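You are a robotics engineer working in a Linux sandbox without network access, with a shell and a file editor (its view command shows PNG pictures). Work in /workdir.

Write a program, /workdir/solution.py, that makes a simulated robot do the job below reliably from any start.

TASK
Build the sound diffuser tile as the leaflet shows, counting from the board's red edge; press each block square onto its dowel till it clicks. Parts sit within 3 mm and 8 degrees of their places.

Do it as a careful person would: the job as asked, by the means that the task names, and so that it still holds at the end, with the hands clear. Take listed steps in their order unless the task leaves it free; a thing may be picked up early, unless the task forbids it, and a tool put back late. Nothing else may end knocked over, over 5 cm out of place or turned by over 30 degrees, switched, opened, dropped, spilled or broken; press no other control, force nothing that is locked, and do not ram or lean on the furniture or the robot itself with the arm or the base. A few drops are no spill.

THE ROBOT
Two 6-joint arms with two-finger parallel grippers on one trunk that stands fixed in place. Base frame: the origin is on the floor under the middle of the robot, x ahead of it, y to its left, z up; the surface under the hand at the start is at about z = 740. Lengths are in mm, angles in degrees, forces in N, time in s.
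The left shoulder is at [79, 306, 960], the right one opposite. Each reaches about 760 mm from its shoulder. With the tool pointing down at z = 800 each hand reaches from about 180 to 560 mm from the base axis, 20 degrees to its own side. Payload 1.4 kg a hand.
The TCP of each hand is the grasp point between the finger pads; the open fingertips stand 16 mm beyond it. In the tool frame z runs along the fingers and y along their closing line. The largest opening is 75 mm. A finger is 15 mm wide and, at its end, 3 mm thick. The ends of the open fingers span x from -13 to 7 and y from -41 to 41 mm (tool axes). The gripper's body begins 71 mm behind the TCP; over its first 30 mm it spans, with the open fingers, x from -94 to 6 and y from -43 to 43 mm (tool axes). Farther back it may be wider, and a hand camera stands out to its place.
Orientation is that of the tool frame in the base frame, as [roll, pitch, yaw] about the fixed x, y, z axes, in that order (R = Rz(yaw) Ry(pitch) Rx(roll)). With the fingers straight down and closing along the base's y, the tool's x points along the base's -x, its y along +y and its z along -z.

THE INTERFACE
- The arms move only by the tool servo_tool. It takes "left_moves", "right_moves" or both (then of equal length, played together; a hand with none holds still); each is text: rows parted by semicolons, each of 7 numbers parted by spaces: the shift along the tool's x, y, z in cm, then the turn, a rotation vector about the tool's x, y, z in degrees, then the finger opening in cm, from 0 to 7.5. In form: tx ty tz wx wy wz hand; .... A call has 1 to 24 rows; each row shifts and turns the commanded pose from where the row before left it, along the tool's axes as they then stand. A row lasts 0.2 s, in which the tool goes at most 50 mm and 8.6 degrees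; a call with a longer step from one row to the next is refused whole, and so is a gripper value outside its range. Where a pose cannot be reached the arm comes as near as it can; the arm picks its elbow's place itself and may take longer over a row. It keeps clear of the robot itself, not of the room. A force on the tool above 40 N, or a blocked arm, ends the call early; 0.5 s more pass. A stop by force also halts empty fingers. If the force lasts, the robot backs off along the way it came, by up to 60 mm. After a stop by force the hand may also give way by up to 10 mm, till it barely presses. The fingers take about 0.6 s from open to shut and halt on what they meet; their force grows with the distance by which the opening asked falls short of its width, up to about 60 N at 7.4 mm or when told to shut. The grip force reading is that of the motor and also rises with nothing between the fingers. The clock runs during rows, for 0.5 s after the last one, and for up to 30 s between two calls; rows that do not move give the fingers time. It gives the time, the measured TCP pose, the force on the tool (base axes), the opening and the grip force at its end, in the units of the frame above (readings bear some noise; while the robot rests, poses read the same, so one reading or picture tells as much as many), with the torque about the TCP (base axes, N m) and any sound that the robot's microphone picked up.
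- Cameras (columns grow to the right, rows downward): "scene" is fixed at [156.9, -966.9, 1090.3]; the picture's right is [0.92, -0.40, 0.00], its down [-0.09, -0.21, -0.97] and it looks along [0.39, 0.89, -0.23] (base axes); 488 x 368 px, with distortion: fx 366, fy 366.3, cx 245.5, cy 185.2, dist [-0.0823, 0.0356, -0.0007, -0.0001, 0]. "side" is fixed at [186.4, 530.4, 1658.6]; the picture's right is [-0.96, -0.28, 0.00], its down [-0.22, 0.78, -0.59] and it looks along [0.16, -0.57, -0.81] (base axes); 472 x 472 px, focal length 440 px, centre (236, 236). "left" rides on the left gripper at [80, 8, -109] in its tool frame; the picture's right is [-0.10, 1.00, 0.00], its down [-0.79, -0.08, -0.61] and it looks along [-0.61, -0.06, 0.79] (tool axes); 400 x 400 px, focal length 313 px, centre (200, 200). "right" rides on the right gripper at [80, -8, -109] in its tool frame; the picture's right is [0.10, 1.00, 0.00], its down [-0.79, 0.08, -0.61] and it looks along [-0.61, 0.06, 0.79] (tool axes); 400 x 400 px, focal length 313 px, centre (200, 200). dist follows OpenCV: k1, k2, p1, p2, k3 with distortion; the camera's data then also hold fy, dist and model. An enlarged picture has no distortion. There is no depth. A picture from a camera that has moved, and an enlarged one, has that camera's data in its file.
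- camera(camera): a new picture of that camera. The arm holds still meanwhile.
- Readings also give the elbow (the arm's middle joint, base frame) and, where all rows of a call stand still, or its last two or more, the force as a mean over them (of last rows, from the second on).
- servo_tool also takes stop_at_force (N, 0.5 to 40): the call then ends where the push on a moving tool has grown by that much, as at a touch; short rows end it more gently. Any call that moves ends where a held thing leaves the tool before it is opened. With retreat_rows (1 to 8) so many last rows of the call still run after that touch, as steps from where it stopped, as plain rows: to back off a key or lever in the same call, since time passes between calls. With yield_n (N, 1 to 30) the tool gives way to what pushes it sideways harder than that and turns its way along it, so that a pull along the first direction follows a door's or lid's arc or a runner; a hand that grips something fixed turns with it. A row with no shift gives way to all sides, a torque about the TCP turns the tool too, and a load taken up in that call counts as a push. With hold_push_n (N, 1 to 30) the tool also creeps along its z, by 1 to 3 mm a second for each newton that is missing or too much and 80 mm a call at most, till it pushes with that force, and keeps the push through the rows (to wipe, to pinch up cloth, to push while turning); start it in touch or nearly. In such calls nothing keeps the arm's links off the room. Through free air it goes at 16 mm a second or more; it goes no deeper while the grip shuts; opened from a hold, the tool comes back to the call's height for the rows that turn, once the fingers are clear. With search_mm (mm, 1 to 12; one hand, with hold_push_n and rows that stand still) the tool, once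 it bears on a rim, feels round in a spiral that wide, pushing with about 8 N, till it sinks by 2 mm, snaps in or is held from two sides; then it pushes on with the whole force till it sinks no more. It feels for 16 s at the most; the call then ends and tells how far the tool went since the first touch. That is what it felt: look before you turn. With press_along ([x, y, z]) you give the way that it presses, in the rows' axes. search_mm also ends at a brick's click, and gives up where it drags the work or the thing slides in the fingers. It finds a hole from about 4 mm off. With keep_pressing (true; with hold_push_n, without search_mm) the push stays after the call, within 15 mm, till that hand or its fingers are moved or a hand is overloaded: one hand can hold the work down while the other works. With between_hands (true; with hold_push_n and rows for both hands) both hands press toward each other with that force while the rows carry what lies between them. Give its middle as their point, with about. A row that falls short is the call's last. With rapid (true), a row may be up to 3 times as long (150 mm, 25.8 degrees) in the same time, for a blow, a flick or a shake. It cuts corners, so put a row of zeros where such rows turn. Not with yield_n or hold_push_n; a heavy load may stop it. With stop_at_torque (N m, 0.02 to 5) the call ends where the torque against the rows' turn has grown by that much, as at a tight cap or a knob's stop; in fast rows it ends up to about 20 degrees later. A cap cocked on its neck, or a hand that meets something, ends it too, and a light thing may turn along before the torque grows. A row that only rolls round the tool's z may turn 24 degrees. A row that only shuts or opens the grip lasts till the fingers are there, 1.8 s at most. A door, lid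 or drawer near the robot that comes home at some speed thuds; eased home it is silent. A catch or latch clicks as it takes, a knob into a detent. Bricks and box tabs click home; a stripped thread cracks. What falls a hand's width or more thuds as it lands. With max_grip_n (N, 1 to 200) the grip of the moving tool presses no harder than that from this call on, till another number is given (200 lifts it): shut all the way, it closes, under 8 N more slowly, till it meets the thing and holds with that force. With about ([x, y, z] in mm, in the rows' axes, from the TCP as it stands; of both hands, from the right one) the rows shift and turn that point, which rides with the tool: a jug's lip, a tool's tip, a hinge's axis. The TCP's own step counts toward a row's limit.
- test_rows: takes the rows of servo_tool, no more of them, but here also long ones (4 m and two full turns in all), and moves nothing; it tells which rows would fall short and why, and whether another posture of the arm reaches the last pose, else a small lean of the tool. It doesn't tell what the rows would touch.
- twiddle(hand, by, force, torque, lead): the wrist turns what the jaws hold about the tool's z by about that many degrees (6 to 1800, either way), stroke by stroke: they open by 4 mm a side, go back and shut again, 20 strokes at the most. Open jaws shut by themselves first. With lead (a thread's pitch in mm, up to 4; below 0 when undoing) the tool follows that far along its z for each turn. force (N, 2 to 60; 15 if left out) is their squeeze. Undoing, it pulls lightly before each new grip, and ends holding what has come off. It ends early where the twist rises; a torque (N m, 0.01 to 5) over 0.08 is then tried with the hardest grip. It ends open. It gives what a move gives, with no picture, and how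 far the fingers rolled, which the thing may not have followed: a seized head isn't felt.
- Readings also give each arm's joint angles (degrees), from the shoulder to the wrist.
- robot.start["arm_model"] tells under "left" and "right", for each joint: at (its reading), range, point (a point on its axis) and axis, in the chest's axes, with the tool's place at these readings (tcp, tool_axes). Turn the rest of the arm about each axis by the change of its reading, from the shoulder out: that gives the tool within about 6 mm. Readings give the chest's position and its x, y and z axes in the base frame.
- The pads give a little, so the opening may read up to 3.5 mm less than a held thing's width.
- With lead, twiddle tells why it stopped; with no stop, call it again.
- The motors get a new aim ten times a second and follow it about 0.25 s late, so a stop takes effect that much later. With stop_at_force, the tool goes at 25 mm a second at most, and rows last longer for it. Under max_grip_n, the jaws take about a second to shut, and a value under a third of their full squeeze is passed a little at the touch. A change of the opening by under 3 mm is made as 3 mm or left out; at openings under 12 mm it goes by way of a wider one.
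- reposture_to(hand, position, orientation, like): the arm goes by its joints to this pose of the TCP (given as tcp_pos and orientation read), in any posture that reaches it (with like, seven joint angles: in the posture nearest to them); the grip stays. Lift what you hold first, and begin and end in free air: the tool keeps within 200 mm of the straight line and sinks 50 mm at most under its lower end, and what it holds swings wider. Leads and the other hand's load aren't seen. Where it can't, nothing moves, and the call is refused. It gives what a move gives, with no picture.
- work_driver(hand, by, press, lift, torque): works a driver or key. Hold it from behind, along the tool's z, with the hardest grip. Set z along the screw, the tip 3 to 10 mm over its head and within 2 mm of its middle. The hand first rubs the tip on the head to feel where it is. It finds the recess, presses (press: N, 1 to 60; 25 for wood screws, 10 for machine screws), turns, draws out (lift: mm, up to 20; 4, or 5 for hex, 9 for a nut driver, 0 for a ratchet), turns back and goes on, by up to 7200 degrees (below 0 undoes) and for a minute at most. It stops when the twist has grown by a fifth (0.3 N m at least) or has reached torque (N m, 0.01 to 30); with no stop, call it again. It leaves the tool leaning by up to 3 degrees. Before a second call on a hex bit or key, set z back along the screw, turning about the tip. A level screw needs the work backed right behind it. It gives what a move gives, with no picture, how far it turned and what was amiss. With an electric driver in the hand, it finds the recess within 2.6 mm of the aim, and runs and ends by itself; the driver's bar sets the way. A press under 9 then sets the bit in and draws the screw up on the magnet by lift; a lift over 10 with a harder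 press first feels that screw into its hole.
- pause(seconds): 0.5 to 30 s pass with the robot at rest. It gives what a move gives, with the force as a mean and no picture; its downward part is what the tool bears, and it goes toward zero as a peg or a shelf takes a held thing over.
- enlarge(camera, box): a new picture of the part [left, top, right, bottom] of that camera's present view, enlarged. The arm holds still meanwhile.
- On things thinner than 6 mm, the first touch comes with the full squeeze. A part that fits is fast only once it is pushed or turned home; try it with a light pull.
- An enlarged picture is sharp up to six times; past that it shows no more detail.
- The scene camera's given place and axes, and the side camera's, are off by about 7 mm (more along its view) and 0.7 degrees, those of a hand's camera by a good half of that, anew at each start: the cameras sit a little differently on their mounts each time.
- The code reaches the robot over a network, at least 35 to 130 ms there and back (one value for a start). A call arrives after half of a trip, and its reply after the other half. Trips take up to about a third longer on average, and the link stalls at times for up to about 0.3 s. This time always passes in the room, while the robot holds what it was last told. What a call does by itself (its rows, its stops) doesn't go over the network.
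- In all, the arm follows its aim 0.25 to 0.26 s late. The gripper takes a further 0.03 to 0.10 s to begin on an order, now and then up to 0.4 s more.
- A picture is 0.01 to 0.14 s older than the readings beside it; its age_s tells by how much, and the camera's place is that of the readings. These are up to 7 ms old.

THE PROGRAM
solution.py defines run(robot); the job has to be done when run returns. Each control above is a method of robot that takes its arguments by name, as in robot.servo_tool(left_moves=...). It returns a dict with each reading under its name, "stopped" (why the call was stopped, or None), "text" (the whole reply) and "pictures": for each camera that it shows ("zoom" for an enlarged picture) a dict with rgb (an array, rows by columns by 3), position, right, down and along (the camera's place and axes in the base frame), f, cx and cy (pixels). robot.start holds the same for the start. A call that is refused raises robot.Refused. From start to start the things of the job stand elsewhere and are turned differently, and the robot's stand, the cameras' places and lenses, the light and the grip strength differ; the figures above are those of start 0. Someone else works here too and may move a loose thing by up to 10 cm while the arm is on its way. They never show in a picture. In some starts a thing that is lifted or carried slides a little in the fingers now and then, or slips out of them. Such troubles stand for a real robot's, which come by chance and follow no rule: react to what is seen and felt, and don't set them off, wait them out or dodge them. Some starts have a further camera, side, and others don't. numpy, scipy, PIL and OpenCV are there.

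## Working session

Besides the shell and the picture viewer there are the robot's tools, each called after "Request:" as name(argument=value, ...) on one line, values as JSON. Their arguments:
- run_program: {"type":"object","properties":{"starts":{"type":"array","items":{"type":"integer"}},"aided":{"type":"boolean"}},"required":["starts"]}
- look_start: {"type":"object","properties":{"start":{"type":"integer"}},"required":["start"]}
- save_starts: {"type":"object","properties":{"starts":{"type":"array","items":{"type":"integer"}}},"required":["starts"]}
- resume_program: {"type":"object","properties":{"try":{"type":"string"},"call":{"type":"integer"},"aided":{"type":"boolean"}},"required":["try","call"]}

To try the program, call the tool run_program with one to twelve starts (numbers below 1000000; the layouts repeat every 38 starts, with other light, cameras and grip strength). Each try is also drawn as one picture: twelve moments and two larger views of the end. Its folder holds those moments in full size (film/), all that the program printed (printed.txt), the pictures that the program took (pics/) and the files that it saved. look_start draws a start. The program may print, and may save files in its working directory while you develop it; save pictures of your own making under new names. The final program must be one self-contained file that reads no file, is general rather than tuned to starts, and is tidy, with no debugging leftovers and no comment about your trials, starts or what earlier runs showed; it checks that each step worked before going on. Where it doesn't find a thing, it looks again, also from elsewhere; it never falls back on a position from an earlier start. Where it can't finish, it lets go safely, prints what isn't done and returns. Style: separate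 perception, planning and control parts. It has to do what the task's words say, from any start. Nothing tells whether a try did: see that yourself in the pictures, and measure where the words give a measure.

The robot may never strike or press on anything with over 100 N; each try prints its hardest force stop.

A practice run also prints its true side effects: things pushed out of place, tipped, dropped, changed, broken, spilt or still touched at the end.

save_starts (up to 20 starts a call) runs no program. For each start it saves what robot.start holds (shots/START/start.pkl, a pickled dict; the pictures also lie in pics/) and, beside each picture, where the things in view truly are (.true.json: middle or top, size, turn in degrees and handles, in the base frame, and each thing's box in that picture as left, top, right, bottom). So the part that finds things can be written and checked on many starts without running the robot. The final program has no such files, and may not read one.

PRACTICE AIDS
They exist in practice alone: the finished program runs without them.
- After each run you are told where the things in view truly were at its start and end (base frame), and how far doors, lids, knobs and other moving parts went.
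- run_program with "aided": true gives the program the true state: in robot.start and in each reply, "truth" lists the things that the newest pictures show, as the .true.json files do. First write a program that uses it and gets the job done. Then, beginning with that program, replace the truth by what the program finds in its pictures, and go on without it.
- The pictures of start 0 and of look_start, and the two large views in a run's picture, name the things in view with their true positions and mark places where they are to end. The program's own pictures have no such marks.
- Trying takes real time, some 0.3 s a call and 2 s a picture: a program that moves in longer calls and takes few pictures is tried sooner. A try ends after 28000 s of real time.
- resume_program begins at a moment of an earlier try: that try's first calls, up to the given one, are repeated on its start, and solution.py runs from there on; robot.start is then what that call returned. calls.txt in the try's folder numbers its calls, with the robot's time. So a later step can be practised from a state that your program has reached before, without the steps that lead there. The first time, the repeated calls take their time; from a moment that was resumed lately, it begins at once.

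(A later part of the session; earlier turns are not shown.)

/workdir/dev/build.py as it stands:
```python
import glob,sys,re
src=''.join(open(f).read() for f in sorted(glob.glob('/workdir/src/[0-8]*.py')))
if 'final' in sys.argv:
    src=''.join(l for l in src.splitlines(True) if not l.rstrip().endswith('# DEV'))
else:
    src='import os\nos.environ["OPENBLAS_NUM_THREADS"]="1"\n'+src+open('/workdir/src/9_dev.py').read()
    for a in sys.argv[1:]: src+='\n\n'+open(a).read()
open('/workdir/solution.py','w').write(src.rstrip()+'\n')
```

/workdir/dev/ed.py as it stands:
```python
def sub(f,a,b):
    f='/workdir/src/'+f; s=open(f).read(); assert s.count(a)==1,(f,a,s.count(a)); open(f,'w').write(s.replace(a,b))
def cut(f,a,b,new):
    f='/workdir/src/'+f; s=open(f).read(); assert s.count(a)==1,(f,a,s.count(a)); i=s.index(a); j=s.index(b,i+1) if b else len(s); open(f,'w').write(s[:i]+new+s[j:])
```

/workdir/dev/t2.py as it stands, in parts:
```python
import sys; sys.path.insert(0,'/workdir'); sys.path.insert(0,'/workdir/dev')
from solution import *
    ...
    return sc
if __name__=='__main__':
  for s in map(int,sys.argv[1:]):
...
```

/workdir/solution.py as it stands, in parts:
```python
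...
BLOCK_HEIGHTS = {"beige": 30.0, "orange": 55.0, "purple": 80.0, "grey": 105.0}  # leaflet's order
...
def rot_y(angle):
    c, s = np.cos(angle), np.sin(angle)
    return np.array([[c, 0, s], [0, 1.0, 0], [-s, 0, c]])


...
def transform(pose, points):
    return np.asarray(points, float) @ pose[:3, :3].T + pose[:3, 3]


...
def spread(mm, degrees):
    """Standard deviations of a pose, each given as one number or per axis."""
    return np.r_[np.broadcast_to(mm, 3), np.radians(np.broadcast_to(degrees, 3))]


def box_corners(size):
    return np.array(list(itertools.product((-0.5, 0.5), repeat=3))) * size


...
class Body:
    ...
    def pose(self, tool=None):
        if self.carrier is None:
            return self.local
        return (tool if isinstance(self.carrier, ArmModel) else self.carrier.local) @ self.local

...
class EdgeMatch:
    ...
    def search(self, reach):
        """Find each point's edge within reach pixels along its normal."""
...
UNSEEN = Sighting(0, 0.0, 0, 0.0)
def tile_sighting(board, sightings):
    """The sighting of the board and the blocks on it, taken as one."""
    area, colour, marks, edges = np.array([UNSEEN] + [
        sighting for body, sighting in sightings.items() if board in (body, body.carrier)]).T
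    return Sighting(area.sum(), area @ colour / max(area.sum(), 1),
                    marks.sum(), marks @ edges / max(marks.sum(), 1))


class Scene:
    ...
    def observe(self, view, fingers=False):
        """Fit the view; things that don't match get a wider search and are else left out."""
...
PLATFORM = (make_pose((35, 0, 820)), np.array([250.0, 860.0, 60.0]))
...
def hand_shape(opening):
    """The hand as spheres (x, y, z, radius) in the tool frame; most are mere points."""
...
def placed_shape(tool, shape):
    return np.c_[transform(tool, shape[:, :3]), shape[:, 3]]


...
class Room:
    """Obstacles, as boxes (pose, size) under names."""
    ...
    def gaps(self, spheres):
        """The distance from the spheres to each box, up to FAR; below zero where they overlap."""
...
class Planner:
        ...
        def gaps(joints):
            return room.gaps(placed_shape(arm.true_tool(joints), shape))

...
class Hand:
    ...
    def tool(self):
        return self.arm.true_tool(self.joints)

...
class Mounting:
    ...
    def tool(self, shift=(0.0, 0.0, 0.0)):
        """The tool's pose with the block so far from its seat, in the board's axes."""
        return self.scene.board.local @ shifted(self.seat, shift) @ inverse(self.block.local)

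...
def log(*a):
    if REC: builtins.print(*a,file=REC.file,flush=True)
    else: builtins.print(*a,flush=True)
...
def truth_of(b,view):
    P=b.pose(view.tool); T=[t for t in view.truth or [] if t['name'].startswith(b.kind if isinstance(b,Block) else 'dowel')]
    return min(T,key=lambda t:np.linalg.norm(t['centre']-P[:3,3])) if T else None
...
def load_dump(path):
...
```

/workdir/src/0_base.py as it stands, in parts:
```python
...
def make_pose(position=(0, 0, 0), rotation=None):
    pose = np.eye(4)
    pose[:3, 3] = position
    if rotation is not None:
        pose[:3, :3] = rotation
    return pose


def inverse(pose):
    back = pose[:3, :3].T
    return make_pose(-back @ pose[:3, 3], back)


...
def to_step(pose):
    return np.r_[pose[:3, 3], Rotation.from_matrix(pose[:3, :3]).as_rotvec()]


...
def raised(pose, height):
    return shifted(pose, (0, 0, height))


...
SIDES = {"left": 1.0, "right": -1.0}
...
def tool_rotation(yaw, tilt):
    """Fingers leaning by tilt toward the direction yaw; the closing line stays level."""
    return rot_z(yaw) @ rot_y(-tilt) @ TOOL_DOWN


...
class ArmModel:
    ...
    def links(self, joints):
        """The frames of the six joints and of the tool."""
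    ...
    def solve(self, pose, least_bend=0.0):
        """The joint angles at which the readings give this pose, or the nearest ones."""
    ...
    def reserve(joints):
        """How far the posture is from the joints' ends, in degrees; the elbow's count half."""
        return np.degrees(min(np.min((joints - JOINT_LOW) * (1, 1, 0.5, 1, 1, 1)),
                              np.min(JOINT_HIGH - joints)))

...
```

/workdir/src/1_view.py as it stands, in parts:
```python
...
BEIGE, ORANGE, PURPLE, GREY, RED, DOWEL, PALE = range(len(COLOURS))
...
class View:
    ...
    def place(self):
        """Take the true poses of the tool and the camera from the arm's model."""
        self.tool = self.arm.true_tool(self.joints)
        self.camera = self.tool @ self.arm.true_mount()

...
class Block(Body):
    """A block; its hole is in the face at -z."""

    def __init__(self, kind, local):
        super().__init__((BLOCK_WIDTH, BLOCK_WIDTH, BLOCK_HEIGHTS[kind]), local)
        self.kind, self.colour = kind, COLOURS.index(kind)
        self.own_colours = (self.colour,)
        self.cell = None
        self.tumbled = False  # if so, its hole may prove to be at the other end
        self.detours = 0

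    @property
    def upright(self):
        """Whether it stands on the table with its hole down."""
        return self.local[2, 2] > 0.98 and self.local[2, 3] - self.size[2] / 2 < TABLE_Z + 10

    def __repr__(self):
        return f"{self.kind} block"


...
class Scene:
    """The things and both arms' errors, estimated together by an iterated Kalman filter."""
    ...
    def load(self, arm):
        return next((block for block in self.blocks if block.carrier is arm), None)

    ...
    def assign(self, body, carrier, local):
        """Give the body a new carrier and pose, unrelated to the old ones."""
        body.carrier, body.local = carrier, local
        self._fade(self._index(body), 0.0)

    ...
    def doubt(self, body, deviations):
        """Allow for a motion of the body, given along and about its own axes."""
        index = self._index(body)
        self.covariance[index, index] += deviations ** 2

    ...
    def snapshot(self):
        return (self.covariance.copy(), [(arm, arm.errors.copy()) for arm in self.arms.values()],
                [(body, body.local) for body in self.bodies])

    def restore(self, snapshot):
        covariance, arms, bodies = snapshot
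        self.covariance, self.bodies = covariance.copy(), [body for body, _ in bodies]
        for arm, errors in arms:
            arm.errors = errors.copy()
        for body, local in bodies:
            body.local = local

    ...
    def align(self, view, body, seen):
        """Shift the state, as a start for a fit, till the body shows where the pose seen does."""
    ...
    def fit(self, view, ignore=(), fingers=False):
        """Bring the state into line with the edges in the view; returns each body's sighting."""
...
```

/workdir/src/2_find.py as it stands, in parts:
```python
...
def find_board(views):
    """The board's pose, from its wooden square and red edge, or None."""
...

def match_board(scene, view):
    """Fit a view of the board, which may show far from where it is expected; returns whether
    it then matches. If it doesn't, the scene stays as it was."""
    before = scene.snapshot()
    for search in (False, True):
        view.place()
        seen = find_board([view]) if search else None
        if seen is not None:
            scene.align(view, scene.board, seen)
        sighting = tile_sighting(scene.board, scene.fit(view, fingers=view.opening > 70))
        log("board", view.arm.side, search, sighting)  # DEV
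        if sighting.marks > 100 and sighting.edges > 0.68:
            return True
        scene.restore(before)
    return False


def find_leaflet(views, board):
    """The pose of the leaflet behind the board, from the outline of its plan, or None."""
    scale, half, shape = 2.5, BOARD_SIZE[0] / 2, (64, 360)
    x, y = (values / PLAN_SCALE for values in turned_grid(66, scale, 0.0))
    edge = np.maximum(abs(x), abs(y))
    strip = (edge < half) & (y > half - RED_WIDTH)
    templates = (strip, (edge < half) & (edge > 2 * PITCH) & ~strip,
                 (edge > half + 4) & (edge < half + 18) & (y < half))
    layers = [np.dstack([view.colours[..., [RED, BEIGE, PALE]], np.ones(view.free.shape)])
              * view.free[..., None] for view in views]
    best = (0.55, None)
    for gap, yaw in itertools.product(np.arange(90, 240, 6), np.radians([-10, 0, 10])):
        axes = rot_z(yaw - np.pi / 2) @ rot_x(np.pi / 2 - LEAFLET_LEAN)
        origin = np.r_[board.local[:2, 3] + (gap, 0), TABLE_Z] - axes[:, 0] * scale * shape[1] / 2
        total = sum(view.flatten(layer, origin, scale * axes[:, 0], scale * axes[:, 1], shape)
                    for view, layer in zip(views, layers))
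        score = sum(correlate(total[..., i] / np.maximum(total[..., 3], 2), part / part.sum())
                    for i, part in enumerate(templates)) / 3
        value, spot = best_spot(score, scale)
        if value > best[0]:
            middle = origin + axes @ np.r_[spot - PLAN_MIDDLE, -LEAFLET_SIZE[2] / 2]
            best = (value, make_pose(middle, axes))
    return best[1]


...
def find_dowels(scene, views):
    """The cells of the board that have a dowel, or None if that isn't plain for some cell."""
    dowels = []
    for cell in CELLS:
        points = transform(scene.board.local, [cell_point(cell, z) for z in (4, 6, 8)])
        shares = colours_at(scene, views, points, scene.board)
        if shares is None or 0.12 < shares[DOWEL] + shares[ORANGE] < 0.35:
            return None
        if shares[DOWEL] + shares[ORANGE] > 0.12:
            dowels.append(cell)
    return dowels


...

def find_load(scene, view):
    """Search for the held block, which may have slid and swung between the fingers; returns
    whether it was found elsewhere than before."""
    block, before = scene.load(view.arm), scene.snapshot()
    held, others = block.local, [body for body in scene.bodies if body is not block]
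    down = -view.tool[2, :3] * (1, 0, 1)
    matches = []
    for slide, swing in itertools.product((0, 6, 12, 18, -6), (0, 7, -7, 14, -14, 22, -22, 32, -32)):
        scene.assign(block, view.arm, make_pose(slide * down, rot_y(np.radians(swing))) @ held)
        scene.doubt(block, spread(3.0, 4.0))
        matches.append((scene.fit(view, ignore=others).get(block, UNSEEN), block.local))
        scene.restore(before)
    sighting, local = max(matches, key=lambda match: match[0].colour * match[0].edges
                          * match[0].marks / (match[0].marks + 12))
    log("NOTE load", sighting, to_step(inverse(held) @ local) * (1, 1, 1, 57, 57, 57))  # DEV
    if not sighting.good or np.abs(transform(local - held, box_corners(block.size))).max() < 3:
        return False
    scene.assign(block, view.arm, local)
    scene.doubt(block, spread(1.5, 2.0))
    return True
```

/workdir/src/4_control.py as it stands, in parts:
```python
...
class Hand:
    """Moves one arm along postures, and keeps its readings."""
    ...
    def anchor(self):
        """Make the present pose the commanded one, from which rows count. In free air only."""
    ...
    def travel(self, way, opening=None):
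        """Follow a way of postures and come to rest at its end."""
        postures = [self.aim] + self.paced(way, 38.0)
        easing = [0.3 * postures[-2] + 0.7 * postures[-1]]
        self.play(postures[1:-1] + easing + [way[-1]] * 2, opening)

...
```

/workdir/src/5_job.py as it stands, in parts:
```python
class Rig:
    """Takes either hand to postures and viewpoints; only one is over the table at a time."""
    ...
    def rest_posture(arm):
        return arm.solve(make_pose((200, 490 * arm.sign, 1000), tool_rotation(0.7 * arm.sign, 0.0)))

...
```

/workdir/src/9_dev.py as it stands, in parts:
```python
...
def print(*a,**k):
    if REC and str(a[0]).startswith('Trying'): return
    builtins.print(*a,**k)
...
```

View /workdir/view/a.png

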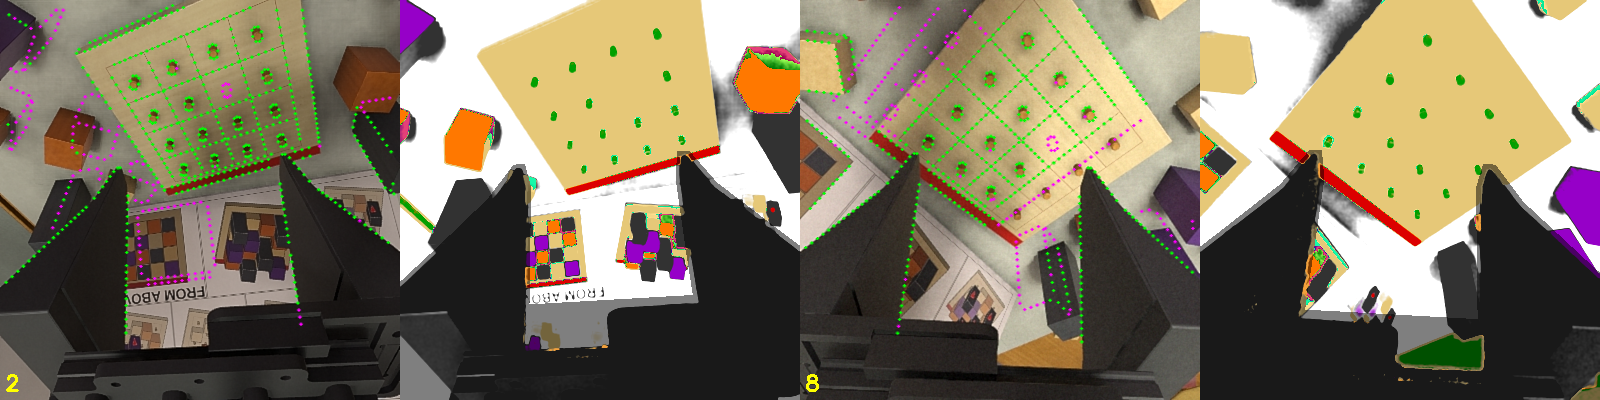

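Request:
run_program(starts=[61,53,39], aided=true)

```text
start 61: the program ran to its end; ended at 142 s after 74 calls; force stops 0; side effects: none; picture: runs/022_start61/film.png
truly, at the start (base frame, mm): dowel board middle [524.0, -5.0, 756.0], turned -86.0 degrees; purple block middle [365.0, 255.0, 780.0], turned 94.0 degrees; beige block middle [425.0, 228.0, 755.0], turned -98.0 degrees; grey block middle [368.0, -319.0, 792.0], turned -159.0 degrees; orange block middle [762.0, -205.0, 767.0], turned -13.0 degrees; beige block middle [449.0, 145.0, 755.0], turned -92.0 degrees; grey block middle [583.0, 260.0, 792.0], turned -26.0 degrees; orange block middle [441.0, 297.0, 767.0], turned 74.0 degrees; purple block middle [366.0, -91.0, 780.0], turned -104.0 degrees; orange block middle [380.0, 83.0, 767.0], turned 173.0 degrees; purple block middle [719.0, 307.0, 780.0], turned 148.0 degrees; beige block middle [446.0, -200.0, 755.0], turned 51.0 degrees; grey block middle [543.0, -219.0, 792.0], turned 110.0 degrees; orange block middle [643.0, -223.0, 767.0], turned -19.0 degrees; beige block middle [553.0, 176.0, 755.0], turned 37.0 degrees; grey block middle [376.0, 156.0, 792.0], turned -3.0 degrees
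truly, at the end (base frame, mm): dowel board middle [524.0, -5.0, 756.0], turned -86.0 degrees; purple block middle [365.0, 255.0, 780.0], turned 94.0 degrees; beige block middle [425.0, 228.0, 755.0], turned -98.0 degrees; grey block middle [368.0, -319.0, 792.0], turned -159.0 degrees; orange block middle [762.0, -205.0, 767.0], turned -13.0 degrees; beige block middle [449.0, 145.0, 755.0], turned -92.0 degrees; grey block middle [583.0, 260.0, 792.0], turned -26.0 degrees; orange block middle [441.0, 297.0, 767.0], turned 74.0 degrees; purple block middle [366.0, -91.0, 780.0], turned -104.0 degrees; orange block middle [380.0, 83.0, 767.0], turned 173.0 degrees; purple block middle [719.0, 307.0, 780.0], turned 148.0 degrees; beige block middle [446.0, -200.0, 755.0], turned 51.0 degrees; grey block middle [543.0, -219.0, 792.0], turned 110.0 degrees; orange block middle [643.0, -223.0, 767.0], turned -19.0 degrees; beige block middle [553.0, 176.0, 755.0], turned 37.0 degrees; grey block middle [376.0, 156.0, 792.0], turned -3.0 degrees

start 53: the program ran to its end; ended at 143 s after 74 calls; force stops 0; side effects: none; picture: runs/022_start53/film.png
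truly, at the start (base frame, mm): dowel board middle [465.0, -140.0, 756.0], turned -90.0 degrees; purple block middle [608.0, 127.0, 780.0], turned 16.0 degrees; beige block middle [355.0, 18.0, 755.0], turned 96.0 degrees; grey block middle [321.0, -158.0, 792.0], turned -17.0 degrees; orange block middle [405.0, -429.0, 767.0], turned 144.0 degrees; beige block middle [313.0, -278.0, 755.0], turned -1.0 degrees; grey block middle [525.0, 106.0, 792.0], turned -106.0 degrees; orange block middle [457.0, 129.0, 767.0], turned -31.0 degrees; purple block middle [355.0, -356.0, 780.0], turned -163.0 degrees; orange block middle [321.0, 85.0, 767.0], turned -61.0 degrees; purple block middle [317.0, 184.0, 780.0], turned 72.0 degrees; beige block middle [437.0, -322.0, 755.0], turned -112.0 degrees; grey block middle [634.0, -429.0, 792.0], turned 11.0 degrees; orange block middle [547.0, -389.0, 767.0], turned -167.0 degrees; beige block middle [528.0, 27.0, 755.0], turned -36.0 degrees; grey block middle [454.0, 37.0, 792.0], turned -151.0 degrees
truly, at the end (base frame, mm): dowel board middle [465.0, -140.0, 756.0], turned -90.0 degrees; purple block middle [608.0, 127.0, 780.0], turned 16.0 degrees; beige block middle [355.0, 18.0, 755.0], turned 96.0 degrees; grey block middle [321.0, -158.0, 792.0], turned -17.0 degrees; orange block middle [405.0, -429.0, 767.0], turned 144.0 degrees; beige block middle [313.0, -278.0, 755.0], turned -1.0 degrees; grey block middle [525.0, 106.0, 792.0], turned -106.0 degrees; orange block middle [457.0, 129.0, 767.0], turned -31.0 degrees; purple block middle [355.0, -356.0, 780.0], turned -163.0 degrees; orange block middle [321.0, 85.0, 767.0], turned -61.0 degrees; purple block middle [317.0, 184.0, 780.0], turned 72.0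 degrees; beige block middle [437.0, -322.0, 755.0], turned -112.0 degrees; grey block middle [634.0, -429.0, 792.0], turned 11.0 degrees; orange block middle [547.0, -389.0, 767.0], turned -167.0 degrees; beige block middle [528.0, 27.0, 755.0], turned -36.0 degrees; grey block middle [454.0, 37.0, 792.0], turned -151.0 degrees

start 39: the program crashed; ended at 37 s after 19 calls; force stops 0; side effects: none; picture: runs/022_start39/film.png
truly, at the start (base frame, mm): dowel board middle [372.0, -85.0, 756.0], turned -89.0 degrees; purple block middle [390.0, 205.0, 780.0], turned 153.0 degrees; beige block middle [223.0, -190.0, 755.0], turned 51.0 degrees; grey block middle [304.0, -280.0, 792.0], turned -87.0 degrees; orange block middle [603.0, -356.0, 767.0], turned -127.0 degrees; beige block middle [422.0, -248.0, 755.0], turned -129.0 degrees; grey block middle [369.0, 125.0, 792.0], turned 155.0 degrees; orange block middle [303.0, 61.0, 767.0], turned -20.0 degrees; purple block middle [415.0, -323.0, 780.0], turned 20.0 degrees; orange block middle [219.0, -14.0, 767.0], turned -50.0 degrees; purple block middle [432.0, 69.0, 780.0], turned -13.0 degrees; beige block middle [212.0, -308.0, 755.0], turned 85.0 degrees; grey block middle [442.0, -414.0, 792.0], turned 116.0 degrees; orange block middle [351.0, -360.0, 767.0], turned 164.0 degrees; beige block middle [490.0, 184.0, 755.0], turned 49.0 degrees; grey block middle [225.0, 161.0, 792.0], turned -30.0 degrees
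truly, at the end (base frame, mm): dowel board middle [372.0, -85.0, 756.0], turned -89.0 degrees; purple block middle [390.0, 205.0, 780.0], turned 153.0 degrees; beige block middle [223.0, -190.0, 755.0], turned 51.0 degrees; grey block middle [304.0, -280.0, 792.0], turned -87.0 degrees; orange block middle [603.0, -356.0, 767.0], turned -127.0 degrees; beige block middle [422.0, -248.0, 755.0], turned -129.0 degrees; grey block middle [369.0, 125.0, 792.0], turned 155.0 degrees; orange block middle [303.0, 61.0, 767.0], turned -20.0 degrees; purple block middle [415.0, -323.0, 780.0], turned 20.0 degrees; orange block middle [219.0, -14.0, 767.0], turned -50.0 degrees; purple block middle [432.0, 69.0, 780.0], turned -13.0 degrees; beige block middle [212.0, -308.0, 755.0], turned 85.0 degrees; grey block middle [442.0, -414.0, 792.0], turned 116.0 degrees; orange block middle [351.0, -360.0, 767.0], turned 164.0 degrees; beige block middle [490.0, 184.0, 755.0], turned 49.0 degrees; grey block middle [225.0, 161.0, 792.0], turned -30.0 degrees
Traceback (most recent call last):
  File "solution.py", line 2384, in run
    hand.travel([q+sign*np.radians([3,-3,3,4,4,4])]); hand.play(list(np.linspace(hand.aim,q,6)[1:])+[q]); row.append(hand.joints-q)
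    ~~~~~~~~~~~^^^^^^^^^^^^^^^^^^^^^^^^^^^^^^^^^^^^^
  File "solution.py", line 1716, in travel
    self.play(postures[1:-1] + easing + [way[-1]] * 2, opening)
    ~~~~~~~~~^^^^^^^^^^^^^^^^^^^^^^^^^^^^^^^^^^^^^^^^^^^^^^^^^^
  File "solution.py", line 1692, in play
    raise Setback(f"the {self.side} arm fell short of its aim")
<run_path>.Setback: the right arm fell short of its aim
```

```bash
cd /workdir && python3 - <<'E'
import pickle,numpy as np
np.set_printoptions(precision=2,suppress=True,linewidth=220,sign=' ')
for s in (61,53):
    print(s)
    for side,(q,a,ad,b,bd) in pickle.load(open(f'runs/022_start{s}/e5.pkl','rb')):
        d=np.degrees
        print(side[0],d(q[1:5]).round(),'sag',d(a+b)/2,'fric',abs(d(a-b))/2,'| dith mean',(d(ad+bd)/2)[1:4],'half',(abs(d(ad-bd))/2).max().round(2))
E
grep "^board" runs/021_start41/log.txt | head -14; grep -h "^board" runs/021_start*/log.txt | sed 's/.*edges=//; s/)//' | awk '{printf "%.2f\n",$1}' | sort | uniq -c | tr '\n' ';'; python3 - <<'E'
import pickle
for s in range(0,38):
    d=pickle.load(open(f'/workdir/shots/{s}/start.pkl','rb')); print(s,round(d['chest position'][2]),end='; ')
E
```

```text
61
r [ -4.  18. -14.  -0.] sag [ 0.03  0.19 -0.09  0.12  0.01 -0.18] fric [ 0.15  0.31  0.39  0.13  0.24  0.2 ] | dith mean [ 0.02 -0.07  0.06] half 0.11
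r [ 24.  -4. -31.  26.] sag [ 0.12  0.18 -0.09  0.14 -0.19 -0.05] fric [ 0.14  0.25  0.08  0.27  0.31  0.23] | dith mean [ 0.01 -0.02  0.02] half 0.18
r [ 27.  -8. -33.  -6.] sag [ 0.04  0.07  0.07 -0.15 -0.09 -0.08] fric [ 0.03  0.49  0.31  0.04  0.44  0.42] | dith mean [-0.    0.07 -0.01] half 0.14
r [ 23.  -1. -21.  -0.] sag [-0.05  0.18 -0.04 -0.15  0.11  0.1 ] fric [ 0.17  0.38  0.27  0.24  0.08  0.18] | dith mean [ 0.17  0.03  0.03] half 0.12
r [ 20.  15. -85.   3.] sag [ 0.05 -0.04  0.24 -0.11 -0.05  0.01] fric [ 0.07  0.25  0.02  0.49  0.35  0.19] | dith mean [ 0.05  0.06  0.03] half 0.17
r [  7.  19. -42. -26.] sag [-0.01  0.03  0.13  0.02  0.13 -0.12] fric [ 0.24  0.28  0.16  0.34  0.23  0.26] | dith mean [-0.01  0.14 -0.  ] half 0.04
l [ -4.  18. -14.  -0.] sag [-0.1   0.02  0.08  0.05  0.06 -0.05] fric [ 0.1   0.37  0.37  0.12  0.37  0.45] | dith mean [-0.09  0.14 -0.  ] half 0.11
l [ 24.  -4. -31. -26.] sag [-0.04  0.05  0.03  0.08  0.11  0.06] fric [ 0.11  0.27  0.18  0.15  0.36  0.23] | dith mean [-0.12  0.29 -0.04] half 0.08
l [ 27.  -8. -33.   6.] sag [-0.01  0.2  -0.12  0.2   0.01 -0.06] fric [ 0.15  0.48  0.34  0.09  0.26  0.23] | dith mean [-0.02  0.16  0.13] half 0.16
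l [ 23.  -1. -21.  -0.] sag [ 0.06 -0.15  0.35 -0.27 -0.02 -0.11] fric [ 0.08  0.2   0.03  0.26  0.24  0.37] | dith mean [-0.16  0.14  0.09] half 0.2
l [ 20.  15. -85.  -3.] sag [ 0.05 -0.02  0.09  0.28  0.06 -0.12] fric [ 0.09  0.41  0.13  0.21  0.26  0.27] | dith mean [-0.12  0.05  0.12] half 0.15
l [  7.  19. -42.  26.] sag [ 0.07 -0.08  0.16 -0.14  0.02 -0.08] fric [ 0.03  0.36  0.28  0.24  0.39  0.48] | dith mean [-0.06 -0.09  0.23] half 0.12
53
r [ -4.  18. -14.  -0.] sag [ 0.13  0.17 -0.08  0.03  0.01  0.02] fric [ 0.35  0.2   0.32  0.12  0.06  0.1 ] | dith mean [ 0.11 -0.03  0.01] half 0.16
r [ 24.  -4. -31.  26.] sag [-0.03 -0.09  0.2  -0.05 -0.03  0.1 ] fric [ 0.26  0.31  0.14  0.1   0.14  0.14] | dith mean [ 0.23 -0.14  0.15] half 0.14
r [ 27.  -8. -33.  -6.] sag [-0.01  0.11  0.01 -0.13 -0.1   0.05] fric [ 0.12  0.39  0.21  0.13  0.26  0.23] | dith mean [ 0.1  -0.09  0.19] half 0.22
r [ 23.  -1. -21.  -0.] sag [ 0.04  0.17  0.1  -0.14 -0.21  0.06] fric [ 0.19  0.31  0.32  0.14  0.15  0.41] | dith mean [ 0.04  0.08 -0.03] half 0.22
r [ 20.  15. -85.   3.] sag [ 0.03  0.18 -0.16  0.13  0.11  0.02] fric [ 0.09  0.34  0.17  0.24  0.29  0.17] | dith mean [ 0.07  0.07 -0.04] half 0.24
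r [  7.  19. -42. -26.] sag [ 0.17  0.03 -0.01  0.08 -0.11 -0.1 ] fric [ 0.18  0.07  0.03  0.23  0.22  0.13] | dith mean [ 0.11 -0.04  0.12] half 0.12
l [ -4.  18. -14.  -0.] sag [-0.1  -0.11  0.15 -0.16  0.16  0.2 ] fric [ 0.06  0.28  0.36  0.17  0.32  0.24] | dith mean [ 0.05 -0.06 -0.02] half 0.13
l [ 24.  -4. -31. -26.] sag [-0.07 -0.05  0.27 -0.17  0.2   0.13] fric [ 0.09  0.36  0.18  0.2   0.42  0.35] | dith mean [-0.05 -0.    0.09] half 0.13
l [ 27.  -8. -33.   6.] sag [ 0.02 -0.2   0.35 -0.33  0.09  0.01] fric [ 0.06  0.52  0.43  0.    0.53  0.17] | dith mean [-0.05  0.33 -0.12] half 0.31
l [ 23.  -1. -21.  -0.] sag [ 0.08  0.01  0.21 -0.12  0.06  0.07] fric [ 0.15  0.26  0.08  0.43  0.31  0.2 ] | dith mean [ 0.02  0.02  0.09] half 0.2
l [ 20.  15. -85.  -3.] sag [ 0.07 -0.07  0.13 -0.11 -0.03  0.02] fric [ 0.05  0.42  0.13  0.22  0.41  0.23] | dith mean [-0.08  0.15 -0.02] half 0.13
l [  7.  19. -42.  26.] sag [ 0.03 -0.08  0.19 -0.14 -0.02 -0.09] fric [ 0.21  0.21  0.11  0.36  0.14  0.23] | dith mean [-0.01  0.14 -0.03] half 0.1
board left False Sighting(area=np.float64(20079.0), colour=np.float64(0.9930046200752258), marks=np.float64(426.0), edges=np.float64(0.9507042253521126))
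board left False Sighting(area=np.float64(33174.0), colour=np.float64(0.9915125966072083), marks=np.float64(452.0), edges=np.float64(0.9734513274336283))
board left False Sighting(area=np.float64(45729.0), colour=np.float64(0.9939299821853638), marks=np.float64(460.0), edges=np.float64(0.9586956521739131))
board left False Sighting(area=np.float64(44199.0), colour=np.float64(0.9907521605491638), marks=np.float64(467.0), edges=np.float64(0.9486081370449678))
board left False Sighting(area=np.float64(37908.0), colour=np.float64(0.9925241470336914), marks=np.float64(484.0), edges=np.float64(0.8285123966942148))
board right False Sighting(area=np.float64(25560.0), colour=np.float64(0.7917938828468323), marks=np.float64(427.0), edges=np.float64(0.7189695550351288))
board right False Sighting(area=np.float64(35397.0), colour=np.float64(0.8175821304321289), marks=np.float64(448.0), edges=np.float64(0.6808035714285714))
board right False Sighting(area=np.float64(50445.0), colour=np.float64(0.8332915306091309), marks=np.float64(481.0), edges=np.float64(0.6798336798336798))
board right True Sighting(area=np.float64(52047.0), colour=np.float64(0.8864281177520752), marks=np.float64(482.0), edges=np.float64(0.3755186721991701))
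board right False Sighting(area=np.float64(46350.0), colour=np.float64(0.8062483668327332), marks=np.float64(473.0), edges=np.float64(0.7272727272727273))
board right False Sighting(area=np.float64(44136.0), colour=np.float64(0.8179830312728882), marks=np.float64(465.0), edges=np.float64(0.6430107526881721))
board right True Sighting(area=np.float64(44748.0), colour=np.float64(0.8331159353256226), marks=np.float64(464.0), edges=np.float64(0.38146551724137934))
board right False Sighting(area=np.float64(28980.0), colour=np.float64(0.7833430767059326), marks=np.float64(443.0), edges=np.float64(0.7110609480812641))
board right False Sighting(area=np.float64(36819.0), colour=np.float64(0.8287245631217957), marks=np.float64(461.0), edges=np.float64(0.6572668112798264))
    117 0.00;0 960; 1 960; 2 960; 3 960; 4 960; 5 960; 6 960; 7 960; 8 960; 9 960; 10 960; 11 960; 12 960; 13 960; 14 960; 15 960; 16 960; 17 960; 18 960; 19 960; 20 960; 21 960; 22 960; 23 960; 24 960; 25 960; 26 960; 27 960; 28 960; 29 960; 30 960; 31 960; 32 960; 33 960; 34 960; 35 960; 36 960; 37 960; 
```

```bash
cd /workdir && cat > exp/e6.py <<'E'
import re
def run(robot):
    scene=Scene(robot.start); out=[]
    builtins.print(robot.start['left_tcp_pos'],robot.start['right_tcp_pos'])
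    hands={s:Hand(robot,scene.arms[s]) for s in SIDES}
    for h in hands.values(): h.anchor(); h.travel([Rig.rest_posture(h.arm)])
    hand=hands['left']; arm=hand.arm
    hand.travel([arm.solve(make_pose((380,150,950),tool_rotation(0,0.2)))]); here=arm.links(hand.aim)[-1]
    f=open('e6.txt','w')
    for x,y,yaw,tilt in itertools.product((220,260,300,350,400),(-100,100),(0,-45,-90,90),(0,15,30,45)):
        P=make_pose((x,y,930),tool_rotation(np.radians(yaw),np.radians(tilt)))
        if arm.reserve(arm.solve(P))<1: continue
        poses=[here]+[raised(P,-10*i) for i in range(24)]
        steps=[to_step(inverse(a)@b) for a,b in zip(poses,poses[1:])]
        text=";".join(" ".join(f"{v:.5f}" for v in (*s[:3]/10,*np.degrees(s[3:]),3.8)) for s in steps)
        r=robot.test_rows(left_moves=text)
        t=[l for l in r['text'].split('\n') if l and not l.startswith(('left_','right_','chest','clock','left joints','right joints'))]
        builtins.print(x,y,yaw,tilt,t,file=f)
E
python3 dev/build.py exp/e6.py
```

```text
(no output)
```

Request:
run_program(starts=[39], aided=true)

```text
start 39: the program ran to its end; ended at 22 s after 111 calls; force stops 0; side effects: none; picture: runs/023_start39/film.png
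truly, at the start (base frame, mm): dowel board middle [372.0, -85.0, 756.0], turned -89.0 degrees; purple block middle [390.0, 205.0, 780.0], turned 153.0 degrees; beige block middle [223.0, -190.0, 755.0], turned 51.0 degrees; grey block middle [304.0, -280.0, 792.0], turned -87.0 degrees; orange block middle [603.0, -356.0, 767.0], turned -127.0 degrees; beige block middle [422.0, -248.0, 755.0], turned -129.0 degrees; grey block middle [369.0, 125.0, 792.0], turned 155.0 degrees; orange block middle [303.0, 61.0, 767.0], turned -20.0 degrees; purple block middle [415.0, -323.0, 780.0], turned 20.0 degrees; orange block middle [219.0, -14.0, 767.0], turned -50.0 degrees; purple block middle [432.0, 69.0, 780.0], turned -13.0 degrees; beige block middle [212.0, -308.0, 755.0], turned 85.0 degrees; grey block middle [442.0, -414.0, 792.0], turned 116.0 degrees; orange block middle [351.0, -360.0, 767.0], turned 164.0 degrees; beige block middle [490.0, 184.0, 755.0], turned 49.0 degrees; grey block middle [225.0, 161.0, 792.0], turned -30.0 degrees
truly, at the end (base frame, mm): dowel board middle [372.0, -85.0, 756.0], turned -89.0 degrees; purple block middle [390.0, 205.0, 780.0], turned 153.0 degrees; beige block middle [223.0, -190.0, 755.0], turned 51.0 degrees; grey block middle [304.0, -280.0, 792.0], turned -87.0 degrees; orange block middle [603.0, -356.0, 767.0], turned -127.0 degrees; beige block middle [422.0, -248.0, 755.0], turned -129.0 degrees; grey block middle [369.0, 125.0, 792.0], turned 155.0 degrees; orange block middle [303.0, 61.0, 767.0], turned -20.0 degrees; purple block middle [415.0, -323.0, 780.0], turned 20.0 degrees; orange block middle [219.0, -14.0, 767.0], turned -50.0 degrees; purple block middle [432.0, 69.0, 780.0], turned -13.0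 degrees; beige block middle [212.0, -308.0, 755.0], turned 85.0 degrees; grey block middle [442.0, -414.0, 792.0], turned 116.0 degrees; orange block middle [351.0, -360.0, 767.0], turned 164.0 degrees; beige block middle [490.0, 184.0, 755.0], turned 49.0 degrees; grey block middle [225.0, 161.0, 792.0], turned -30.0 degrees
[272.7, 21.8, 961.8] [319.9, -293.8, 960.8]
```

```bash
cd /workdir && grep -m2 "body" runs/023_start39/e6.txt | cut -c1-400; python3 dev/build.py; python3 - <<'E'
import sys,re; sys.path.insert(0,'/workdir')
from solution import *
R=Room({'p':PLATFORM}); R.FAR=200
for l in open('runs/023_start39/e6.txt'):
    x,y,yaw,tilt=map(int,l.split()[:4])
    m=re.search(r"row (\d+): ([^;)]*)",l)
    k=int(m.group(1)) if m else 25
    P=lambda k: make_pose((x,y,940-10*k),tool_rotation(np.radians(yaw),np.radians(tilt)))
    g=[R.gaps(placed_shape(P(i),hand_shape(38.)))[0] for i in range(1,k+1)]
    body=m and 'body' in m.group(2)
    if body or min(g[:-1]+[99])<25: print(x,y,yaw,tilt,'z',940-10*k,'BODY' if body else 'free','gap %.0f'%g[-1],'least before %.0f'%min(g[:-1]+[99]),'cam',transform(P(k),(88,0,-117)).round())
E
```

```text
220 -100 0 0 ["left hand would fall short: row 19, 20, 21, 22, 23, 24 (row 19: the arm would meet the robot's body; short by 4.0 mm and 0.0 degrees; no clear posture reaches the last pose from here; it does with the tool turned by [-21.0, 21.0, 0.0] degrees about the base axes)"]
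220 -100 0 15 ["left hand would fall short: row 17, 18, 19, 20, 21, 22, 23, 24 (row 17: the arm would meet the robot's body; short by 11.0 mm and 0.0 degrees; no clear posture reaches the last pose from here)"]
220 -100 0 0 z 750 BODY gap -7 least before 3 cam [ 132. -100.  867.]
220 -100 0 15 z 770 BODY gap -13 least before -3 cam [ 105. -100.  860.]
220 -100 0 30 z 810 BODY gap -6 least before 3 cam [  85. -100.  867.]
220 -100 0 45 z 840 BODY gap -13 least before -3 cam [  75. -100.  861.]
220 -100 -45 0 z 750 BODY gap -7 least before 3 cam [158. -38. 867.]
220 -100 -45 15 z 800 BODY gap 14 least before 17 cam [138. -18. 890.]
220 -100 -45 30 z 820 BODY gap 3 least before 13 cam [125.  -5. 877.]
220 -100 -45 45 z 840 BODY gap -13 least before -3 cam [118.   2. 861.]
220 -100 -90 0 z 810 BODY gap 20 least before 23 cam [220. -12. 927.]
220 -100 -90 15 z 810 BODY gap 18 least before 22 cam [220.  15. 900.]
220 -100 -90 30 z 820 BODY gap 20 least before 24 cam [220.  35. 877.]
220 -100 -90 45 z 830 BODY gap 20 least before 25 cam [220.  45. 851.]
220 100 0 0 z 750 BODY gap -7 least before 3 cam [132. 100. 867.]
220 100 0 15 z 770 BODY gap -13 least before -3 cam [105. 100. 860.]
220 100 0 30 z 810 BODY gap -6 least before 3 cam [ 85. 100. 867.]
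220 100 0 45 z 840 BODY gap -13 least before -3 cam [ 75. 100. 861.]
220 100 -45 0 z 750 BODY gap -7 least before 3 cam [158. 162. 867.]
220 100 -45 15 z 800 BODY gap 14 least before 17 cam [138. 182. 890.]
220 100 -45 30 z 820 BODY gap 3 least before 13 cam [125. 195. 877.]
220 100 -45 45 z 840 BODY gap -13 least before -3 cam [118. 202. 861.]
220 100 -90 0 z 810 BODY gap 20 least before 23 cam [220. 188. 927.]
220 100 -90 15 z 810 BODY gap 18 least before 22 cam [220. 215. 900.]
220 100 -90 30 z 820 BODY gap 20 least before 24 cam [220. 235. 877.]
220 100 -90 45 z 830 BODY gap 20 least before 25 cam [220. 245. 851.]
260 -100 0 0 z 730 BODY gap -12 least before -10 cam [ 172. -100.  847.]
260 -100 0 15 z 770 BODY gap -13 least before -3 cam [ 145. -100.  860.]
260 -100 0 30 z 810 BODY gap -6 least before 3 cam [ 125. -100.  867.]
260 -100 0 45 z 840 BODY gap -13 least before -3 cam [ 115. -100.  861.]
260 -100 -45 15 z 690 free gap -3 least before -5 cam [178. -18. 780.]
260 -100 -45 30 z 800 BODY gap -15 least before -6 cam [165.  -5. 857.]
260 -100 -45 45 z 840 BODY gap -13 least before -3 cam [158.   2. 861.]
260 100 0 0 z 730 BODY gap -12 least before -10 cam [172. 100. 847.]
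260 100 0 15 z 770 BODY gap -13 least before -3 cam [145. 100. 860.]
260 100 0 30 z 810 BODY gap -6 least before 3 cam [125. 100. 867.]
260 100 0 45 z 840 BODY gap -13 least before -3 cam [115. 100. 861.]
260 100 -45 0 z 690 free gap 13 least before 13 cam [198. 162. 807.]
260 100 -45 15 z 690 free gap -3 least before -5 cam [178. 182. 780.]
260 100 -45 30 z 800 BODY gap -15 least before -6 cam [165. 195. 857.]
260 100 -45 45 z 840 BODY gap -13 least before -3 cam [158. 202. 861.]
300 -100 0 15 z 690 free gap 2 least before 0 cam [ 185. -100.  780.]
300 -100 0 30 z 800 BODY gap -14 least before -5 cam [ 165. -100.  857.]
300 -100 0 45 z 840 BODY gap -13 least before -3 cam [ 155. -100.  861.]
300 -100 -45 30 z 690 free gap 37 least before 20 cam [205.  -5. 747.]
300 -100 -45 45 z 690 free gap 43 least before 13 cam [198.   2. 711.]
300 100 0 15 z 690 free gap 2 least before 0 cam [185. 100. 780.]
300 100 0 30 z 800 BODY gap -14 least before -5 cam [165. 100. 857.]
300 100 0 45 z 840 BODY gap -13 least before -3 cam [155. 100. 861.]
300 100 -45 30 z 690 free gap 37 least before 20 cam [205. 195. 747.]
300 100 -45 45 z 690 free gap 43 least before 13 cam [198. 202. 711.]
350 -100 0 45 z 690 free gap 66 least before 21 cam [ 205. -100.  711.]
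350 100 0 45 z 690 free gap 66 least before 21 cam [205. 100. 711.]
```

```bash
cd /workdir && cat > dev/t4.py <<'E'
# held-block sightings vs truth
import sys,glob,time; sys.path.insert(0,'/workdir')
from solution import *
import solution as S
from multiprocessing import Pool
def one(f):
    sc,v=load_dump(f); L=sc.load(v.arm)
    if not L: return None
    b=truth_of(sc.board,v); t=truth_of(L,v)
    if not t or not b or b['tilt']>0 or np.linalg.norm(np.array(b['centre'][:2])-sc.board.local[:2,3])>15: return None
    s=sc.observe(v); T=tile_sighting(sc.board,s); s=s.get(L,UNSEEN)
    e=(L.pose(v.tool)[:3,3]-sc.board.local[:3,3]-(0,0,6))-(np.array(t['centre'])-b['centre'])
    return f[14:].replace('/dump/',' ')[:15],L.kind,s,np.linalg.norm(e),T
if __name__=='__main__':
    F=[f for r in sys.argv[1:] for f in sorted(glob.glob('/workdir/runs/%s/dump/*before*'%r))]
    R=[r for r in Pool(2).map(one,F,8) if r]
    for kind in BLOCK_HEIGHTS:
        ok=[r for r in R if r[1]==kind and r[3]<4.5]
        print(kind,len(ok),'edges',100*np.percentile([r[2].edges for r in ok],(1,5,15,50)),'colour',100*np.percentile([r[2].colour for r in ok],(1,5,15,50)),'tile edges',100*np.percentile([r[4].edges for r in ok],(0,1,5,50)),'colour',100*np.percentile([r[4].colour for r in ok],(0,1,5,50)))
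    for r in [r for r in R if r[3]>=4.5][:30]: print(r[0],r[1],'%d %.2f %d %.2f'%r[2],'err %.1f'%r[3])
E
python3 dev/t4.py 021_start53 021_start39 021_start61 021_start48; cat runs/02[01]_*/log.txt runs/01[56]_*/log.txt | grep "^board" | sed 's/np.float64//g; s/[()]//g; s/[a-zA-Z]*=//g; s/,//g' | awk '$7>0.68{printf "%.2f\n",$5}' | sort | uniq -c | tr -s ' \n' ' '
```

```text
beige 46 edges [ 95.2  95.8  97.7 100. ] colour [73.2 99.  99.2 99.7] tile edges [64.2 68.1 74.  88.9] colour [95.7 95.8 96.2 99. ]
orange 106 edges [ 63.1  68.9  97.5 100. ] colour [91.1 92.2 98.  98.8] tile edges [ 0.  74.7 79.  88.6] colour [ 0.  95.3 95.9 98.9]
purple 76 edges [73.2 76.4 81.6 92.5] colour [81.9 84.  94.7 96.7] tile edges [29.  29.3 30.5 87.4] colour [25.7 25.9 26.4 96.9]
grey 31 edges [89.6 90.1 93.4 97.3] colour [96.5 97.3 98.6 99.3] tile edges [67.3 67.6 71.9 94.2] colour [88.3 88.7 90.9 95.6]
021_start53 056 orange 10629 0.91 45 0.67 err 4.5
021_start53 059 orange 10431 0.92 41 0.71 err 8.7
021_start53 109 grey 16218 0.85 67 0.78 err 22.9
021_start53 110 grey 16254 0.82 68 0.72 err 22.2
021_start53 111 grey 16335 0.85 68 0.76 err 22.1
021_start53 112 grey 16335 0.88 68 0.75 err 22.1
021_start53 113 grey 16218 0.90 60 0.82 err 21.9
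021_start53 114 grey 16200 0.90 67 0.75 err 22.0
021_start53 115 grey 16110 0.87 66 0.91 err 22.9
021_start53 116 grey 16011 0.88 66 0.77 err 22.0
021_start53 117 grey 15993 0.88 70 0.74 err 20.5
021_start53 118 grey 16020 0.84 67 0.79 err 20.6
021_start53 119 grey 14211 0.78 45 0.76 err 19.7
021_start53 120 grey 14373 0.78 46 0.67 err 19.5
021_start53 121 grey 13419 0.77 45 0.64 err 20.0
021_start53 122 grey 13491 0.77 46 0.67 err 20.0
021_start53 124 grey 13464 0.76 45 0.60 err 20.6
021_start53 125 grey 13473 0.77 45 0.71 err 19.8
 1 0.78 1 0.79 1 0.80 3 0.81 4 0.82 3 0.83 2 0.84 2 0.87 1 0.88 1 0.89 1 0.90 4 0.92 15 0.93 1 0.94 4 0.95 6 0.96 7 0.97 21 0.98 133 0.99 6 1.00 
```

```bash
cd /workdir && cat dev/ed.py && cat > /tmp/e1.py <<'E'
import sys; sys.path.insert(0,'/workdir/dev')
from ed import *
cut('2_find.py','def match_board','def find_leaflet','''def match_board(scene, view):
    """Fit a view of the board, which may show far from where it is expected; returns whether
    it then matches. If it doesn't, the scene stays as it was."""
    before = scene.snapshot()
    best = (0.62, before)
    for search in (False, True):
        scene.restore(before)
        view.place()
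        seen = find_board([view]) if search else None
        if seen is not None:
            scene.align(view, scene.board, seen)
        sighting = tile_sighting(scene.board, scene.fit(view, fingers=view.opening > 70))
        log("board", view.arm.side, search, "%d %.2f %d %.2f" % sighting)  # DEV
        if sighting.marks > 100 and sighting.quality > best[0]:
            best = (sighting.quality, scene.snapshot())
        if best[0] > 0.8:
            break
    scene.restore(best[1])
    view.place()
    return best[1] is not before


''')
sub('2_find.py','0.12 < shares[DOWEL] + shares[ORANGE] < 0.35','0.12 < shares[DOWEL] + shares[ORANGE] < 0.45')
sub('1_view.py','''    @property
    def good(self):''','''    @property
    def quality(self):
        return self.colour * self.edges

    @property
    def good(self):''')
s=open('/workdir/src/2_find.py').read()
s=s[:s.index('def find_load')]+'''def find_load(scene, view):
    """Search for the held block, which may have slid and swung between the fingers; returns
    whether it was found elsewhere than before."""
    block, before = scene.load(view.arm), scene.snapshot()
    held, others = block.local, [body for body in scene.bodies if body is not block]
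    down = -view.tool[2, :3] * (1, 0, 1)
    matches = []
    for slide, swing in itertools.product((0, 6, 12, 18, 24, 30, -6), (0, 6, -6, 13, -13, 21, -21, 31, -31)):
        scene.assign(block, view.arm, make_pose(slide * down, rot_y(np.radians(swing))) @ held)
        scene.doubt(block, spread(3.0, 4.0))
        sighting = scene.fit(view, ignore=others).get(block, UNSEEN)
        matches.append((sighting.good * sighting.quality * sighting.marks / (sighting.marks + 6), block.local))
        scene.restore(before)
    quality, local = max(matches, key=lambda match: match[0])
    moved = np.abs(transform(local - held, box_corners(block.size))).max()
    if moved > 3: log("NOTE load %.2f %.2f" % (matches[0][0], quality), to_step(inverse(held) @ local) * (1, 1, 1, 57, 57, 57))  # DEV
    if quality < 0.5 or moved < 3:
        return False
    scene.assign(block, view.arm, local)
    scene.doubt(block, spread(1.5, 2.0))
    return True


'''
open('/workdir/src/2_find.py','w').write(s)
E
python3 /tmp/e1.py && python3 dev/build.py && cat > dev/t5.py <<'E'
# find_load on doubtful held sightings vs truth
import sys,glob,time; sys.path.insert(0,'/workdir')
from solution import *
import solution as S
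from multiprocessing import Pool
S.log=lambda *a:None
def one(f):
    sc,v=load_dump(f); L=sc.load(v.arm)
    if not L: return None
    b=truth_of(sc.board,v); t=truth_of(L,v)
    if not t or not b or b['tilt']>0 or np.linalg.norm(np.array(b['centre'][:2])-sc.board.local[:2,3])>15: return None
    err=lambda: np.linalg.norm((L.pose(v.tool)[:3,3]-sc.board.local[:3,3]-(0,0,6))-(np.array(t['centre'])-b['centre']))
    s=sc.observe(v).get(L,UNSEEN); e=err(); old=L.local
    if s.quality>0.85: return None
    t0=time.time(); r=find_load(sc,v); t0=time.time()-t0; s2=sc.observe(v).get(L,UNSEEN)
    return '%s %s q %.2f err %.1f -> %s q %.2f err %.1f true tilt %d est %.1f %s %.1fs'%(f[23:].replace('/dump/',' ')[:6],L.kind,s.quality,e,r,s2.quality,err(),t['tilt'],np.degrees(np.arccos(L.pose(v.tool)[2,2])),(to_step(L.local@inverse(old))*(1,1,1,57,57,57))[[0,2,4]],t0)
if __name__=='__main__':
    F=[f for r in sys.argv[1:] for f in sorted(glob.glob('/workdir/runs/%s/dump/*before*'%r))]
    for r in Pool(2).map(one,F,4):
        if r: print(r)
E
python3 dev/t5.py 021_start53 021_start39 021_start61 021_start48 | awk 'NR<=14 || NR%3==0'
```

```text
def sub(f,a,b):
    f='/workdir/src/'+f; s=open(f).read(); assert s.count(a)==1,(f,a,s.count(a)); open(f,'w').write(s.replace(a,b))
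def cut(f,a,b,new):
    f='/workdir/src/'+f; s=open(f).read(); assert s.count(a)==1,(f,a,s.count(a)); i=s.index(a); j=s.index(b,i+1) if b else len(s); open(f,'w').write(s[:i]+new+s[j:])
53 055 orange q 0.67 err 4.0 -> True q 0.98 err 2.9 true tilt 5 est 4.9 [ 1.5  6.  -6.1] 3.8s
53 056 orange q 0.61 err 4.5 -> True q 0.98 err 2.1 true tilt 6 est 6.1 [ 2.1  6.1 -7.1] 4.0s
53 057 orange q 0.57 err 4.5 -> True q 0.98 err 1.9 true tilt 7 est 7.1 [ 2.7  6.1 -8.1] 5.2s
53 058 orange q 0.65 err 3.6 -> True q 0.98 err 1.9 true tilt 8 est 8.3 [ 2.2  5.5 -6.8] 5.0s
53 059 orange q 0.65 err 8.7 -> True q 0.90 err 20.4 true tilt 6 est 11.4 [  4.1  24.3 -12.6] 3.4s
53 060 orange q 0.62 err 3.3 -> True q 0.89 err 3.0 true tilt 6 est 6.6 [ 2.   5.5 -6.6] 3.4s
53 061 orange q 0.69 err 4.3 -> True q 0.94 err 3.1 true tilt 6 est 5.2 [ 1.   6.2 -5.4] 3.1s
53 062 orange q 0.59 err 3.8 -> True q 0.92 err 1.4 true tilt 6 est 6.5 [ 2.5  5.3 -7.2] 3.2s
53 063 orange q 0.56 err 3.6 -> True q 0.94 err 2.0 true tilt 7 est 7.1 [ 2.6  5.5 -7.6] 3.0s
53 064 orange q 0.62 err 3.2 -> True q 0.94 err 2.1 true tilt 7 est 7.2 [ 2.6  4.8 -7. ] 3.1s
53 065 orange q 0.62 err 3.7 -> True q 0.93 err 13.7 true tilt 7 est 9.6 [ 4.4 17.1 -9.2] 3.0s
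53 080 purple q 0.84 err 2.4 -> True q 0.89 err 4.6 true tilt 0 est 1.6 [ 1.6  2.7 -2.6] 3.9s
53 081 purple q 0.70 err 2.1 -> True q 0.86 err 24.4 true tilt 1 est 0.6 [ 6.6 22.8 -0.9] 3.3s
53 082 purple q 0.61 err 2.4 -> True q 0.91 err 13.6 true tilt 1 est 0.5 [ 3.1 11.6  0.1] 4.6s
53 086 purple q 0.72 err 3.5 -> True q 0.92 err 1.3 true tilt 2 est 1.7 [ 2.1  4.2 -2.5] 5.0s
53 089 purple q 0.75 err 2.3 -> True q 0.94 err 1.2 true tilt 3 est 2.1 [ 0.8  3.2 -1.4] 5.2s
53 097 purple q 0.64 err 1.7 -> True q 0.77 err 22.0 true tilt 1 est 14.9 [  8.6  19.7 -14.8] 4.0s
53 109 grey q 0.66 err 22.9 -> True q 0.89 err 4.8 true tilt 1 est 3.4 [11.1 25.6 -2.2] 4.9s
53 112 grey q 0.66 err 22.1 -> True q 0.92 err 0.5 true tilt 1 est 1.0 [ 7.8 20.7  0.1] 3.6s
53 115 grey q 0.79 err 22.9 -> True q 0.99 err 1.7 true tilt 3 est 2.9 [ 7.3 21.8  1.6] 4.0s
53 118 grey q 0.67 err 20.6 -> True q 0.75 err 19.8 true tilt 0 est 30.2 [ 12.9  23.  -30.2] 3.2s
53 121 grey q 0.50 err 20.0 -> True q 0.87 err 1.5 true tilt 1 est 0.8 [ 8.4 19.3 -0.2] 3.4s
53 125 grey q 0.55 err 19.8 -> True q 0.89 err 2.2 true tilt 0 est 0.6 [ 7.5 19.9 -0.2] 3.8s
39 147 purple q 0.82 err 1.0 -> True q 0.82 err 1.0 true tilt 4 est 3.6 [ 0.1 -0.1 -0. ] 3.6s
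39 150 purple q 0.79 err 1.1 -> True q 0.82 err 1.1 true tilt 4 est 3.9 [ 0.  -0.1 -0. ] 3.7s
39 163 purple q 0.78 err 0.8 -> True q 0.86 err 22.1 true tilt 0 est 3.6 [ 8.6 20.2 -3.9] 3.6s
61 042 beige q 0.58 err 1.5 -> True q 0.66 err 22.0 true tilt 0 est 30.2 [10.9 15.7 30. ] 2.7s
61 090 purple q 0.63 err 1.3 -> True q 0.80 err 23.3 true tilt 1 est 15.2 [ 14.2  22.2 -14.2] 3.0s
```

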